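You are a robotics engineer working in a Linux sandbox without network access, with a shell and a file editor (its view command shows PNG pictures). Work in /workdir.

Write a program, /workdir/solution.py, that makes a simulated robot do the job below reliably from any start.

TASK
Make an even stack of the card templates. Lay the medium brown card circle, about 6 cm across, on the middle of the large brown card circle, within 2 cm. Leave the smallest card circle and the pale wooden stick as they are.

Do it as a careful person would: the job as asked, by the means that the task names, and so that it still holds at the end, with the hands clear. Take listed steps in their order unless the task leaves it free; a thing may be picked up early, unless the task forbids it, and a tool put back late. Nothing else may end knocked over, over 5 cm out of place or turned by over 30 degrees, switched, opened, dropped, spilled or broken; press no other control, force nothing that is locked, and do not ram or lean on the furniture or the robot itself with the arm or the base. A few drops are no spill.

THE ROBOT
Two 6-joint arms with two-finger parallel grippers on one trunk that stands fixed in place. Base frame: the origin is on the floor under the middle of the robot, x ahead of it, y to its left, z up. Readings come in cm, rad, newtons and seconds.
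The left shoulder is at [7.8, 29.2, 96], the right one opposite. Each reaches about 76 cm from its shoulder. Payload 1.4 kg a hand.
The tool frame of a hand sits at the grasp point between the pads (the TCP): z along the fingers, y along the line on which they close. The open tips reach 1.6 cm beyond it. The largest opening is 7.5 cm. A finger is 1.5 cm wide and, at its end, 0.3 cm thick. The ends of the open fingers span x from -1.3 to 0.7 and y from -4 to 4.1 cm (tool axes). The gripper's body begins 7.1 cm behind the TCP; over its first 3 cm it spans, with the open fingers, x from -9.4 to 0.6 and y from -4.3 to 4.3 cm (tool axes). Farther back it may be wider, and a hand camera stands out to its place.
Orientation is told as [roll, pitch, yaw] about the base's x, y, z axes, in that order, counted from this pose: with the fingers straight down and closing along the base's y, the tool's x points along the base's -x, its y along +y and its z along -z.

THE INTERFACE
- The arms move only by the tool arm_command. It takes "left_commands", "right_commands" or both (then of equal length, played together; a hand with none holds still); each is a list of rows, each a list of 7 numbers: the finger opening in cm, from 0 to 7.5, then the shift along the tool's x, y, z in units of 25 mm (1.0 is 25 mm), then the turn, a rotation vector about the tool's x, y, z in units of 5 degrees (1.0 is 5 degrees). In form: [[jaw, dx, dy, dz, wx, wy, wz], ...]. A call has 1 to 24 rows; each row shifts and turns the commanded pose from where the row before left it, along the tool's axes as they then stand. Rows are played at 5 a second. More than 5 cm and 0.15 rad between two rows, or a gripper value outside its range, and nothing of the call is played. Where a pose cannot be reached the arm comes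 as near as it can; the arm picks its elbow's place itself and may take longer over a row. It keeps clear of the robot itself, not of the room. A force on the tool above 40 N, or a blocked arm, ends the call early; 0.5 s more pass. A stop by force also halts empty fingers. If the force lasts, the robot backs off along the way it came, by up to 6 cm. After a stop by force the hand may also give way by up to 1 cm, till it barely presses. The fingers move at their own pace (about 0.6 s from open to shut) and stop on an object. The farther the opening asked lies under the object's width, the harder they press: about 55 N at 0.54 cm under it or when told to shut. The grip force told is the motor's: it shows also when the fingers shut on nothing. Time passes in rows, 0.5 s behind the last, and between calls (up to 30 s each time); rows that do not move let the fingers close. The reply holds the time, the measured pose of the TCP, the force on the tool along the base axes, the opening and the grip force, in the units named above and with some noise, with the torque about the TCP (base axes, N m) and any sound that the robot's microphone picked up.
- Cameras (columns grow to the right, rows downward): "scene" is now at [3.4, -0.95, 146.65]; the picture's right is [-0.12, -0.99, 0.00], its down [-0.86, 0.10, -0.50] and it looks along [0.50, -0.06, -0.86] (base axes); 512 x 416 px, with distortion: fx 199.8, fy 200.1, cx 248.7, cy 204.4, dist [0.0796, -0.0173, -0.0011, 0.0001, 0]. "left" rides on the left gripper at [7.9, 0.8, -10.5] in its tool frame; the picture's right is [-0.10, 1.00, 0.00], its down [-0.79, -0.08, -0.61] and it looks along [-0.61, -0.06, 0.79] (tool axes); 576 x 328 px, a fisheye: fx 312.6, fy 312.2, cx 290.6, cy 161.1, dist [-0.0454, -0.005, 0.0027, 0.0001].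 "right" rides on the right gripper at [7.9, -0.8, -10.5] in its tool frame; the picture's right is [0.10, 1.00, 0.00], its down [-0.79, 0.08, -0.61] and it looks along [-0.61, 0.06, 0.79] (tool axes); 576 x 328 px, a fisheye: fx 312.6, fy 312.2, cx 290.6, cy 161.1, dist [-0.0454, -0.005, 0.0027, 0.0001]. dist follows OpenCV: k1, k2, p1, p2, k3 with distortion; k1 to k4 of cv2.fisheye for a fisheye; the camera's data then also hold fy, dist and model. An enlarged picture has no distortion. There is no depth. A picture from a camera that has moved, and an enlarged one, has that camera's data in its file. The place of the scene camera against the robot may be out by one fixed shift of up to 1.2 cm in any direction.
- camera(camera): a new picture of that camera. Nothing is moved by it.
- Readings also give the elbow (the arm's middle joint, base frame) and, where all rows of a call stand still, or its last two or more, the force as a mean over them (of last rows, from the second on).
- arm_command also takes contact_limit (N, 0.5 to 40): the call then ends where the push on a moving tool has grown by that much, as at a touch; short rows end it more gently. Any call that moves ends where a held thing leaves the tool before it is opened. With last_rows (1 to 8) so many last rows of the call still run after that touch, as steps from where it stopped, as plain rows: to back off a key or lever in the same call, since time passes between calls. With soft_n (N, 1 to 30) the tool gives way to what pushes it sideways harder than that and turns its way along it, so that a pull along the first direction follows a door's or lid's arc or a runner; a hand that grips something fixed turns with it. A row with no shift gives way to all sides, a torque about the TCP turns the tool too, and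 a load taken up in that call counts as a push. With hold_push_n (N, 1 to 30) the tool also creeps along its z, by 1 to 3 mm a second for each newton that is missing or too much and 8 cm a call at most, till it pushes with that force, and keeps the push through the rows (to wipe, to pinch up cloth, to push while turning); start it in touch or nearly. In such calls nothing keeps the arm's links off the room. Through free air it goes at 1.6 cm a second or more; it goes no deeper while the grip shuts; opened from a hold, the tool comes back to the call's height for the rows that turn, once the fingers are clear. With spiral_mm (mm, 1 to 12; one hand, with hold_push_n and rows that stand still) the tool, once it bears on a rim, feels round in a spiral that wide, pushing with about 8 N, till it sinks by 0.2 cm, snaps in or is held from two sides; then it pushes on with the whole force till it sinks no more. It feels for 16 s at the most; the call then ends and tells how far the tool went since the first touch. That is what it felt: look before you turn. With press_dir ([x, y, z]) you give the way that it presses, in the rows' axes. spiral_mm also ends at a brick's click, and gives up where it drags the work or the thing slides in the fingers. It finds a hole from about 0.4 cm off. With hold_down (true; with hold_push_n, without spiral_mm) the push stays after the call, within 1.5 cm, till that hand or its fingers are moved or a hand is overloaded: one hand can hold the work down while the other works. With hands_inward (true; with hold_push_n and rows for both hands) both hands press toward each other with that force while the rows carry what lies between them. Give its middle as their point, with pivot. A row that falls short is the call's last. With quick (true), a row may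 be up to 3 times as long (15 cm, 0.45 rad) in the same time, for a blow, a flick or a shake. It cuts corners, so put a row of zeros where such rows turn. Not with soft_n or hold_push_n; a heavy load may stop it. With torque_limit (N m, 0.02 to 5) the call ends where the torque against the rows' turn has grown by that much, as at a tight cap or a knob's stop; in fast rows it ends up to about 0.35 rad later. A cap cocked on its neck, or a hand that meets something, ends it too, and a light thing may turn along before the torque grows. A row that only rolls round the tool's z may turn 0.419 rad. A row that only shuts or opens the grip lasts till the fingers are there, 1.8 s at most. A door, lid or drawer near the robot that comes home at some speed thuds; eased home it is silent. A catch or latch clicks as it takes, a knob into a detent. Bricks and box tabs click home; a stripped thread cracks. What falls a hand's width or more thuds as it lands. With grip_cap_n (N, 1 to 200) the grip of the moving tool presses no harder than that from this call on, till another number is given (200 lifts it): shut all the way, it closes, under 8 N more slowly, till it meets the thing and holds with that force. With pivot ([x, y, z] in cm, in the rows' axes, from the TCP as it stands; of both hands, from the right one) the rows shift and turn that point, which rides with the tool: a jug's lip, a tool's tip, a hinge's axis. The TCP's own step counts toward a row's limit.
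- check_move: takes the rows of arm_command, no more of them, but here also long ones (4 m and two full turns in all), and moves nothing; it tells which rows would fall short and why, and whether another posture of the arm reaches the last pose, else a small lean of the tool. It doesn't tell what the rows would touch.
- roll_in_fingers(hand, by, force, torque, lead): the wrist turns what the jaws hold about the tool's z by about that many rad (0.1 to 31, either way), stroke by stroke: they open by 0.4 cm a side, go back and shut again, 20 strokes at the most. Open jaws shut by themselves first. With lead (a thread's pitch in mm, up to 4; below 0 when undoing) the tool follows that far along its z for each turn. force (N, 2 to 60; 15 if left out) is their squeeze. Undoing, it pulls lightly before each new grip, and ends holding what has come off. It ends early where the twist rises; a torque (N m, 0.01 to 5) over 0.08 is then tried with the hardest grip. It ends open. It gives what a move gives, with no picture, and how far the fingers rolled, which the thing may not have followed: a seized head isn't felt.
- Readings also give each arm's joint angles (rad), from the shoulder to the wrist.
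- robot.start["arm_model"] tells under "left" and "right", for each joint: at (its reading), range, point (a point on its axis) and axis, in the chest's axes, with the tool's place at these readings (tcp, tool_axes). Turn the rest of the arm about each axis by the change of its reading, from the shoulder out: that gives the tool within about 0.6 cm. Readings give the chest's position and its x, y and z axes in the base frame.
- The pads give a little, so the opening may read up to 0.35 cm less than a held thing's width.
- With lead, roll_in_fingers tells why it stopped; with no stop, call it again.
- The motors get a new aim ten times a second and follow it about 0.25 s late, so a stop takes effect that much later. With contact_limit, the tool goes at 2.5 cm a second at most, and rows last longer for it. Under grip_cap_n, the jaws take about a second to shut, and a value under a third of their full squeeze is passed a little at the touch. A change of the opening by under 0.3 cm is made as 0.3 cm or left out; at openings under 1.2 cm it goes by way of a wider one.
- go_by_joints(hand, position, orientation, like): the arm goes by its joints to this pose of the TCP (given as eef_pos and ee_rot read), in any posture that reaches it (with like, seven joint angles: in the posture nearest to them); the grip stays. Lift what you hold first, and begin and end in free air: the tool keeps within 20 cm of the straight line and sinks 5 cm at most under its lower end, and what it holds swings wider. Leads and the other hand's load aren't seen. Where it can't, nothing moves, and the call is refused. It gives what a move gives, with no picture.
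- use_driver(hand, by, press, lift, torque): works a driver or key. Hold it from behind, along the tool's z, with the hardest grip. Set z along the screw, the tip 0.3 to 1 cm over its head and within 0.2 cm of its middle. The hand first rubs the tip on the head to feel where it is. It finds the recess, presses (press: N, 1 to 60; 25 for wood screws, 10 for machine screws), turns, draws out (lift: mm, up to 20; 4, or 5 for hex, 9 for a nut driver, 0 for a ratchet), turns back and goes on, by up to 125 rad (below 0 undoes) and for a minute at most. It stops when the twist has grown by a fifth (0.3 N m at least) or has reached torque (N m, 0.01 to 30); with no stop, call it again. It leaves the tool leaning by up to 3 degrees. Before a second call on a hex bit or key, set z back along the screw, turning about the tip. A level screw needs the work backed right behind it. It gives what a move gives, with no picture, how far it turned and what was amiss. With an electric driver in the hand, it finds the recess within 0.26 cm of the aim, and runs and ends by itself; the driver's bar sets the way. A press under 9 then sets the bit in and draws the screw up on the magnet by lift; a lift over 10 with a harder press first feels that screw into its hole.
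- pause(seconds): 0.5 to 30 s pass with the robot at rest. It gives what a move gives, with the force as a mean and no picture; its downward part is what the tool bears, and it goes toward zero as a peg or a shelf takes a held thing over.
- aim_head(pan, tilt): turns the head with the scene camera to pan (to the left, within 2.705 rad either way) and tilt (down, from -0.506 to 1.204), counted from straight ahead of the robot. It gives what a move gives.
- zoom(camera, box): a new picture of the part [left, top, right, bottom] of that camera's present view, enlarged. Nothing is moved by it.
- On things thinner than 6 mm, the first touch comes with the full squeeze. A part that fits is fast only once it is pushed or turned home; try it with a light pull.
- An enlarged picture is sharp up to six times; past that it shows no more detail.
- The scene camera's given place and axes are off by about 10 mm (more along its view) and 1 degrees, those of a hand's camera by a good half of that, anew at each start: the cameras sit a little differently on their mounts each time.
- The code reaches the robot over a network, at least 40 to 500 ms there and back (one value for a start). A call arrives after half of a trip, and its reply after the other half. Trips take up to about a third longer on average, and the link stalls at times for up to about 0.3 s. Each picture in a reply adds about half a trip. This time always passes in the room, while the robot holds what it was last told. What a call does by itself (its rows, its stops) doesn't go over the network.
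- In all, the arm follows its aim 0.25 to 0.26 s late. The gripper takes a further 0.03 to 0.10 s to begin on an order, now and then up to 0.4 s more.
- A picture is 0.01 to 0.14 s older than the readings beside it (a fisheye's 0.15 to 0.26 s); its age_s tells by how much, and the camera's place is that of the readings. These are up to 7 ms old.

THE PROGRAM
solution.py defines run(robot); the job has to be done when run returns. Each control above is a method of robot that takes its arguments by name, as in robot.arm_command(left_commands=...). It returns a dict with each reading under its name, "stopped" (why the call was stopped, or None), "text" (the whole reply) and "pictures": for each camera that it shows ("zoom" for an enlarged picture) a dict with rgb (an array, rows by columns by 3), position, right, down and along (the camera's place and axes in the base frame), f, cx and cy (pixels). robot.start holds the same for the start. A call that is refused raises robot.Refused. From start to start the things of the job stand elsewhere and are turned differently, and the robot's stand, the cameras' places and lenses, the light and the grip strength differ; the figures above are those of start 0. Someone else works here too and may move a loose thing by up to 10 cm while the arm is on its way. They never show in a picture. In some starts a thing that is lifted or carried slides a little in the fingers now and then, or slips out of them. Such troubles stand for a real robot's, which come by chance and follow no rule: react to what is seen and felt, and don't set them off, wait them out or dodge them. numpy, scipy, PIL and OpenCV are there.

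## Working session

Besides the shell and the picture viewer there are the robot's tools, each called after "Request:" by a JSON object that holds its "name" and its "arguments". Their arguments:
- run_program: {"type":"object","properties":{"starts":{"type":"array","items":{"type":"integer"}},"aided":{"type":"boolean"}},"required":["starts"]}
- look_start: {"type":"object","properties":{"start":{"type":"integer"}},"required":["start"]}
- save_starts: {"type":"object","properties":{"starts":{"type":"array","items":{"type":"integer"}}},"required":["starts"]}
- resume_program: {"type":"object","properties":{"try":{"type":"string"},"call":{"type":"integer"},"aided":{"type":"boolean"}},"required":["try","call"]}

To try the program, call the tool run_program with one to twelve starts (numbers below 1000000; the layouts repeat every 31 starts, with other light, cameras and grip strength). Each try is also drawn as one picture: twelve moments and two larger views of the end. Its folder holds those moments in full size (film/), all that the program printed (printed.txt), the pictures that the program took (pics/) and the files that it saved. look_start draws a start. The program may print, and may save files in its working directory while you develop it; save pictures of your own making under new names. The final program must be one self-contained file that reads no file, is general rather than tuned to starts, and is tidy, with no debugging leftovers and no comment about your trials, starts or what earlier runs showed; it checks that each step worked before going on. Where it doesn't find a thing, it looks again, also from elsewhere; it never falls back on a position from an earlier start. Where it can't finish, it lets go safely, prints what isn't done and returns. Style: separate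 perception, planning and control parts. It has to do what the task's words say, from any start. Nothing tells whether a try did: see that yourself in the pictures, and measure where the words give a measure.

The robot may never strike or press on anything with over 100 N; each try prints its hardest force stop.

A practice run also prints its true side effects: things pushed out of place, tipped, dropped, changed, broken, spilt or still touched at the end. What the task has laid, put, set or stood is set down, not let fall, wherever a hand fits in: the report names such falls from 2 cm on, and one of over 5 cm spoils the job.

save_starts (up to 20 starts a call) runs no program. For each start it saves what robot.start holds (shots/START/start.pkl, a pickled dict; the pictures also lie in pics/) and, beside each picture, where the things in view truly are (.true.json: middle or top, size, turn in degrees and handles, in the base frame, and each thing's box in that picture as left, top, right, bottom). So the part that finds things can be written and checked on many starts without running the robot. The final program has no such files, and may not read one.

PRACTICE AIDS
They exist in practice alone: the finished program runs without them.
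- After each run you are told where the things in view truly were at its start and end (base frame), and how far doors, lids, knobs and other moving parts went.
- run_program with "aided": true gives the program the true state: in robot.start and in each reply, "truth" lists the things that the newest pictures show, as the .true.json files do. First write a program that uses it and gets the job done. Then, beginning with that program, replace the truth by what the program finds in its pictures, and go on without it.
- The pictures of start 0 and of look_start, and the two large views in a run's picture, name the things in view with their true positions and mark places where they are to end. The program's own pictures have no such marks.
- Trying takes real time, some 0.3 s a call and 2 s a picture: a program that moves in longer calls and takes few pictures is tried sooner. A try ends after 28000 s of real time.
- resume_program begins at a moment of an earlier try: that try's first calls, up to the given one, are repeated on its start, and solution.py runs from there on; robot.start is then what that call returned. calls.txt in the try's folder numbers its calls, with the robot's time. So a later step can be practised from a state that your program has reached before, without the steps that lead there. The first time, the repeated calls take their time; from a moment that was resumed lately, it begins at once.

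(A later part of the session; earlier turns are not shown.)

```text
truly, at the start (base frame, cm): medium card circle middle [50.5, 9.3, 75.3], its own corners [[48.3, 11.5, 75.3], [48.3, 7.2, 75.3], [52.7, 7.2, 75.3], [52.7, 11.5, 75.3]], 100% lying open; large card circle middle [38.0, 0.0, 75.3], its own corners [[32.3, 5.7, 75.3], [32.3, -5.7, 75.3], [43.7, -5.7, 75.3], [43.7, 5.7, 75.3]], 100% lying open; wooden stuffing stick middle [48.2, -0.7, 75.9], turned -97.0 degrees; small card circle middle [54.6, 3.9, 75.3], its own corners [[53.2, 5.3, 75.3], [53.2, 2.5, 75.3], [55.9, 2.5, 75.3], [55.9, 5.3, 75.3]], 100% lying open; metal ruler middle [41.1, -13.3, 75.1], turned 14.0 degrees; lilac felt sheet middle [36.4, 21.4, 75.4], its own corners [[26.8, 32.4, 75.3], [24.7, 10.8, 75.1], [45.6, 8.3, 75.4], [44.8, 34.8, 75.4]], 100% lying open; pink felt circle middle [35.0, -22.5, 75.1], its own corners [[32.9, -20.4, 75.1], [32.9, -24.6, 75.1], [37.1, -24.6, 75.1], [37.1, -20.4, 75.1]], 100% lying open; pink felt circle middle [27.8, -23.0, 75.1], its own corners [[25.7, -20.9, 75.1], [25.7, -25.1, 75.1], [29.9, -25.1, 75.1], [29.9, -20.9, 75.1]], 100% lying open; pink felt sheet middle [37.2, 32.8, 75.4], its own corners [[25.8, 41.0, 75.1], [24.6, 27.8, 75.1], [44.0, 20.4, 75.5], [47.0, 47.1, 75.2]], 100% lying open; small white felt dot middle [41.5, -23.5, 75.1], its own corners [[40.1, -22.1, 75.1], [40.1, -24.9, 75.1], [42.9, -24.9, 75.1], [42.9, -22.1, 75.1]], 100% lying open; cutting mat middle [44.6, 15.6, 75.1], turned -90.0 degrees; short pencil middle [49.5, 19.5, 75.7], turned -78.0 degrees; lilac felt circle middle [35.0, -29.5, 75.1], its own corners [[32.9, -27.4, 75.1], [32.9, -31.6, 75.1], [37.1, -31.6, 75.1], [37.1, -27.4, 75.1]], 100% lying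 open; lilac felt circle middle [27.8, -30.0, 75.1], its own corners [[25.7, -27.9, 75.1], [25.7, -32.1, 75.1], [29.9, -32.1, 75.1], [29.9, -27.9, 75.1]], 100% lying open; light felt leaf middle [41.5, -32.1, 75.1], its own corners [[40.2, -29.6, 75.1], [40.8, -33.4, 75.1], [42.8, -34.5, 75.1], [42.2, -30.6, 75.1]], 100% lying open; purple felt offcut middle [55.6, 27.2, 75.5], its own corners [[52.3, 37.8, 75.4], [50.4, 17.1, 75.4], [62.5, 13.7, 75.4], [55.2, 40.2, 75.3]], 100% lying open
truly, at the end (base frame, cm): medium card circle middle [37.6, -0.1, 75.4], its own corners [[34.6, -0.4, 75.4], [37.9, -3.2, 75.4], [40.7, 0.2, 75.4], [37.3, 2.9, 75.4]], 100% lying open; large card circle middle [37.6, -0.4, 75.3], its own corners [[31.9, 5.4, 75.3], [31.8, -6.0, 75.3], [43.3, -6.2, 75.3], [43.4, 5.3, 75.3]], 100% lying open; wooden stuffing stick middle [48.2, -0.7, 75.9], turned -97.0 degrees; small card circle middle [54.5, 3.9, 75.3], its own corners [[53.2, 5.2, 75.3], [53.2, 2.5, 75.3], [55.9, 2.5, 75.3], [55.9, 5.2, 75.3]], 100% lying open; lilac felt circle middle [27.8, -30.0, 75.1], its own corners [[25.7, -27.9, 75.1], [25.7, -32.1, 75.1], [29.9, -32.1, 75.1], [29.9, -27.9, 75.1]], 100% lying open; small purple felt dot middle [27.0, -36.0, 75.1], its own corners [[25.6, -34.6, 75.1], [25.6, -37.4, 75.1], [28.4, -37.4, 75.1], [28.4, -34.6, 75.1]], 100% lying open; glue gun switch middle [35.0, -53.0, 87.6], slid to 0.0 (shut 0.0, open 1.2); lilac felt circle middle [35.0, -29.5, 75.1], its own corners [[32.9, -27.4, 75.1], [32.9, -31.6, 75.1], [37.1, -31.6, 75.1], [37.1, -27.4, 75.1]], 100% lying open; coral felt flower middle [33.8, -36.8, 75.1], its own corners [[32.1, -34.5, 75.1], [31.0, -37.7, 75.1], [36.6, -37.7, 75.1], [35.5, -34.5, 75.1]], 100%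 lying open; pink felt circle middle [27.8, -23.0, 75.1], its own corners [[25.7, -20.9, 75.1], [25.7, -25.1, 75.1], [29.9, -25.1, 75.1], [29.9, -20.9, 75.1]], 100% lying open; pink felt flower middle [28.0, -42.0, 75.1], its own corners [[26.3, -39.7, 75.1], [25.2, -42.9, 75.1], [30.7, -42.9, 75.1], [29.7, -39.7, 75.1]], 100% lying open; pink felt sheet middle [37.2, 32.8, 75.4], its own corners [[25.8, 41.0, 75.1], [24.5, 27.8, 75.1], [43.9, 20.4, 75.5], [47.0, 47.0, 75.2]], 100% lying open; glue gun trigger middle [35.0, -51.2, 82.1], slid to -0.0 (shut 0.0, open 1.2); pink felt circle middle [35.0, -22.5, 75.1], its own corners [[32.9, -20.4, 75.1], [32.9, -24.6, 75.1], [37.1, -24.6, 75.1], [37.1, -20.4, 75.1]], 100% lying open; lilac felt sheet middle [36.1, 21.3, 75.4], its own corners [[26.8, 32.5, 75.3], [24.2, 11.0, 75.1], [45.0, 8.0, 75.5], [44.8, 34.5, 75.4]], 100% lying open; light felt leaf middle [41.5, -32.1, 75.1], its own corners [[40.2, -29.6, 75.1], [40.8, -33.4, 75.1], [42.8, -34.5, 75.1], [42.2, -30.6, 75.1]], 100% lying open
truly, parts that move: glue gun switch slides from 0 (shut) to 12 (open) mm: 0 at the start, 0 to 0 on the way, 0 at the end; glue gun trigger slides from 0 (shut) to 12 (open) mm: -0 at the start, -0 to -0 on the way, -0 at the end; compass leg turns from 8 (shut) to 90 (open) degrees: 48.1 at the start, 48.1 to 48.1 on the way, 48.1 at the end
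Setback: the medium card pushed the large one instead of riding up.
The medium card lies 0.3 cm from the middle of the large one.

start 10267: the program ran to its end; ended at 87 s after 81 calls; force stops 0; side effects: none; picture: runs/045_start10267/film.png
truly, at the start (base frame, cm): medium card circle middle [55.5, 4.3, 75.3], its own corners [[53.3, 6.5, 75.3], [53.3, 2.2, 75.3], [57.7, 2.2, 75.3], [57.7, 6.5, 75.3]], 100% lying open; large card circle middle [43.0, -5.0, 75.3], its own corners [[37.3, 0.7, 75.3], [37.3, -10.7, 75.3], [48.7, -10.7, 75.3], [48.7, 0.7, 75.3]], 100% lying open; wooden stuffing stick middle [57.5, -6.8, 75.9], turned 37.0 degrees; small card circle middle [59.6, -1.1, 75.3], its own corners [[58.2, 0.3, 75.3], [58.2, -2.5, 75.3], [60.9, -2.5, 75.3], [60.9, 0.3, 75.3]], 100% lying open; metal ruler middle [46.2, -18.2, 75.1], turned 14.0 degrees; lilac felt sheet middle [41.4, 16.4, 75.4], its own corners [[31.8, 27.4, 75.3], [29.7, 5.8, 75.1], [50.6, 3.3, 75.4], [49.8, 29.8, 75.4]], 100% lying open; pink felt circle middle [32.8, -28.0, 75.1], its own corners [[30.7, -25.9, 75.1], [30.7, -30.1, 75.1], [34.9, -30.1, 75.1], [34.9, -25.9, 75.1]], 100% lying open; pink felt circle middle [40.0, -27.5, 75.1], its own corners [[37.9, -25.4, 75.1], [37.9, -29.6, 75.1], [42.1, -29.6, 75.1], [42.1, -25.4, 75.1]], 100% lying open; small white felt dot middle [46.5, -28.5, 75.1], its own corners [[45.1, -27.1, 75.1], [45.1, -29.9, 75.1], [47.9, -29.9, 75.1], [47.9, -27.1, 75.1]], 100% lying open; pink felt sheet middle [42.2, 27.8, 75.4], its own corners [[30.7, 36.0, 75.1], [29.6, 22.8, 75.1], [49.0, 15.4, 75.5], [52.0, 42.1, 75.2]], 100% lying open; cutting mat middle [49.6, 10.6, 75.1], turned -90.0 degrees; lilac felt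 circle middle [32.8, -35.0, 75.1], its own corners [[30.7, -32.9, 75.1], [30.7, -37.1, 75.1], [34.9, -37.1, 75.1], [34.9, -32.9, 75.1]], 100% lying open; lilac felt circle middle [40.0, -34.5, 75.1], its own corners [[37.9, -32.4, 75.1], [37.9, -36.6, 75.1], [42.1, -36.6, 75.1], [42.1, -32.4, 75.1]], 100% lying open; short pencil middle [54.5, 14.5, 75.7], turned -78.0 degrees; light felt leaf middle [46.5, -37.0, 75.1], its own corners [[45.2, -34.5, 75.1], [45.8, -38.4, 75.1], [47.8, -39.5, 75.1], [47.2, -35.6, 75.1]], 100% lying open; small purple felt dot middle [32.0, -41.0, 75.1], its own corners [[30.6, -39.6, 75.1], [30.6, -42.4, 75.1], [33.4, -42.4, 75.1], [33.4, -39.6, 75.1]], 100% lying open
truly, at the end (base frame, cm): medium card circle middle [42.5, -4.9, 75.4], its own corners [[40.1, -3.0, 75.4], [40.5, -7.3, 75.4], [44.8, -6.9, 75.4], [44.4, -2.6, 75.4]], 100% lying open; large card circle middle [42.6, -5.1, 75.3], its own corners [[36.9, 0.6, 75.3], [37.0, -10.9, 75.3], [48.4, -10.8, 75.3], [48.3, 0.7, 75.3]], 100% lying open; wooden stuffing stick middle [57.5, -6.8, 75.9], turned 37.0 degrees; small card circle middle [59.5, -1.1, 75.3], its own corners [[58.2, 0.3, 75.3], [58.2, -2.5, 75.3], [60.9, -2.5, 75.3], [60.9, 0.3, 75.3]], 100% lying open; lilac felt circle middle [32.8, -35.0, 75.1], its own corners [[30.7, -32.9, 75.1], [30.7, -37.1, 75.1], [34.9, -37.1, 75.1], [34.9, -32.9, 75.1]], 100% lying open; pink felt circle middle [32.8, -28.0, 75.1], its own corners [[30.7, -25.9, 75.1], [30.7, -30.1, 75.1], [34.9, -30.1, 75.1], [34.9, -25.9, 75.1]], 100% lying open; small purple felt dot middle [32.0, -41.0, 75.1], its own corners [[30.6, -39.6, 75.1], [30.6, -42.4, 75.1], [33.4, -42.4, 75.1], [33.4, -39.6, 75.1]], 100% lying open; lilac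 felt circle middle [40.0, -34.5, 75.1], its own corners [[37.9, -32.4, 75.1], [37.9, -36.6, 75.1], [42.1, -36.6, 75.1], [42.1, -32.4, 75.1]], 100% lying open; pink felt circle middle [40.0, -27.5, 75.1], its own corners [[37.9, -25.4, 75.1], [37.9, -29.6, 75.1], [42.1, -29.6, 75.1], [42.1, -25.4, 75.1]], 100% lying open; pink felt sheet middle [42.2, 27.8, 75.4], its own corners [[30.7, 36.0, 75.1], [29.6, 22.8, 75.1], [49.0, 15.4, 75.5], [52.0, 42.1, 75.2]], 100% lying open; coral felt flower middle [38.8, -41.8, 75.1], its own corners [[37.1, -39.5, 75.1], [36.0, -42.7, 75.1], [41.6, -42.7, 75.1], [40.5, -39.5, 75.1]], 100% lying open; pink felt flower middle [33.0, -47.0, 75.1], its own corners [[31.3, -44.7, 75.1], [30.2, -47.9, 75.1], [35.8, -47.9, 75.1], [34.7, -44.7, 75.1]], 100% lying open; small white felt dot middle [46.5, -28.5, 75.1], its own corners [[45.1, -27.1, 75.1], [45.1, -29.9, 75.1], [47.9, -29.9, 75.1], [47.9, -27.1, 75.1]], 100% lying open; light felt leaf middle [46.5, -37.0, 75.1], its own corners [[45.2, -34.5, 75.1], [45.8, -38.4, 75.1], [47.8, -39.5, 75.1], [47.2, -35.6, 75.1]], 100% lying open; glue gun switch middle [40.0, -58.0, 87.6], slid to 0.0 (shut 0.0, open 1.2); lilac felt sheet middle [41.4, 16.4, 75.4], its own corners [[31.8, 27.4, 75.3], [29.7, 5.8, 75.1], [50.6, 3.3, 75.4], [49.8, 29.8, 75.4]], 100% lying open
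truly, parts that move: glue gun switch slides from 0 (shut) to 12 (open) mm: 0 at the start, 0 to 0 on the way, 0 at the end; compass leg turns from 8 (shut) to 90 (open) degrees: 48.1 at the start, 48.1 to 48.1 on the way, 48.1 at the end; glue gun trigger slides from 0 (shut) to 12 (open) mm: -0 at the start, -0 to -0 on the way, -0 at the end
The medium card lies 0.2 cm from the middle of the large one.
```

```bash
cd /workdir; md5sum solution.py runs/045_start9240/solution.py; grep -nE "open\(|truth|pickle|imwrite|\.save\(" solution.py; ls runs/045_start9240/pics | tail -4; python - <<'EOF'
import glob, cv2
z = sorted(glob.glob('/workdir/runs/045_start9240/pics/*_zoom.png'))[-2:]
ims = [cv2.imread(p) for p in z]
h = min(i.shape[0] for i in ims)
cv2.imwrite('/workdir/dev/end_9240.png', cv2.hconcat([cv2.resize(i, (int(i.shape[1]*h/i.shape[0]), h)) for i in ims]))
EOF
```

```text
961ba32aa4c30880ac7b80feff7151d3  solution.py
961ba32aa4c30880ac7b80feff7151d3  runs/045_start9240/solution.py
152_zoom.json
152_zoom.png
153_zoom.json
153_zoom.png
```

View /workdir/dev/end_9240.png

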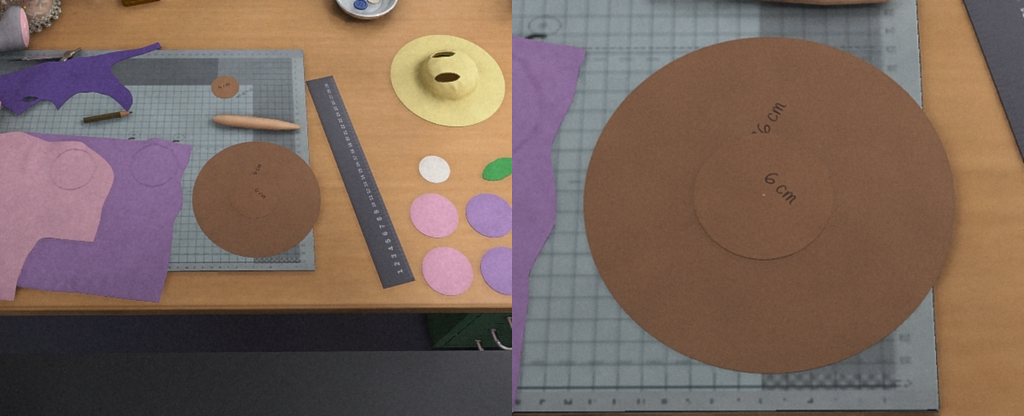

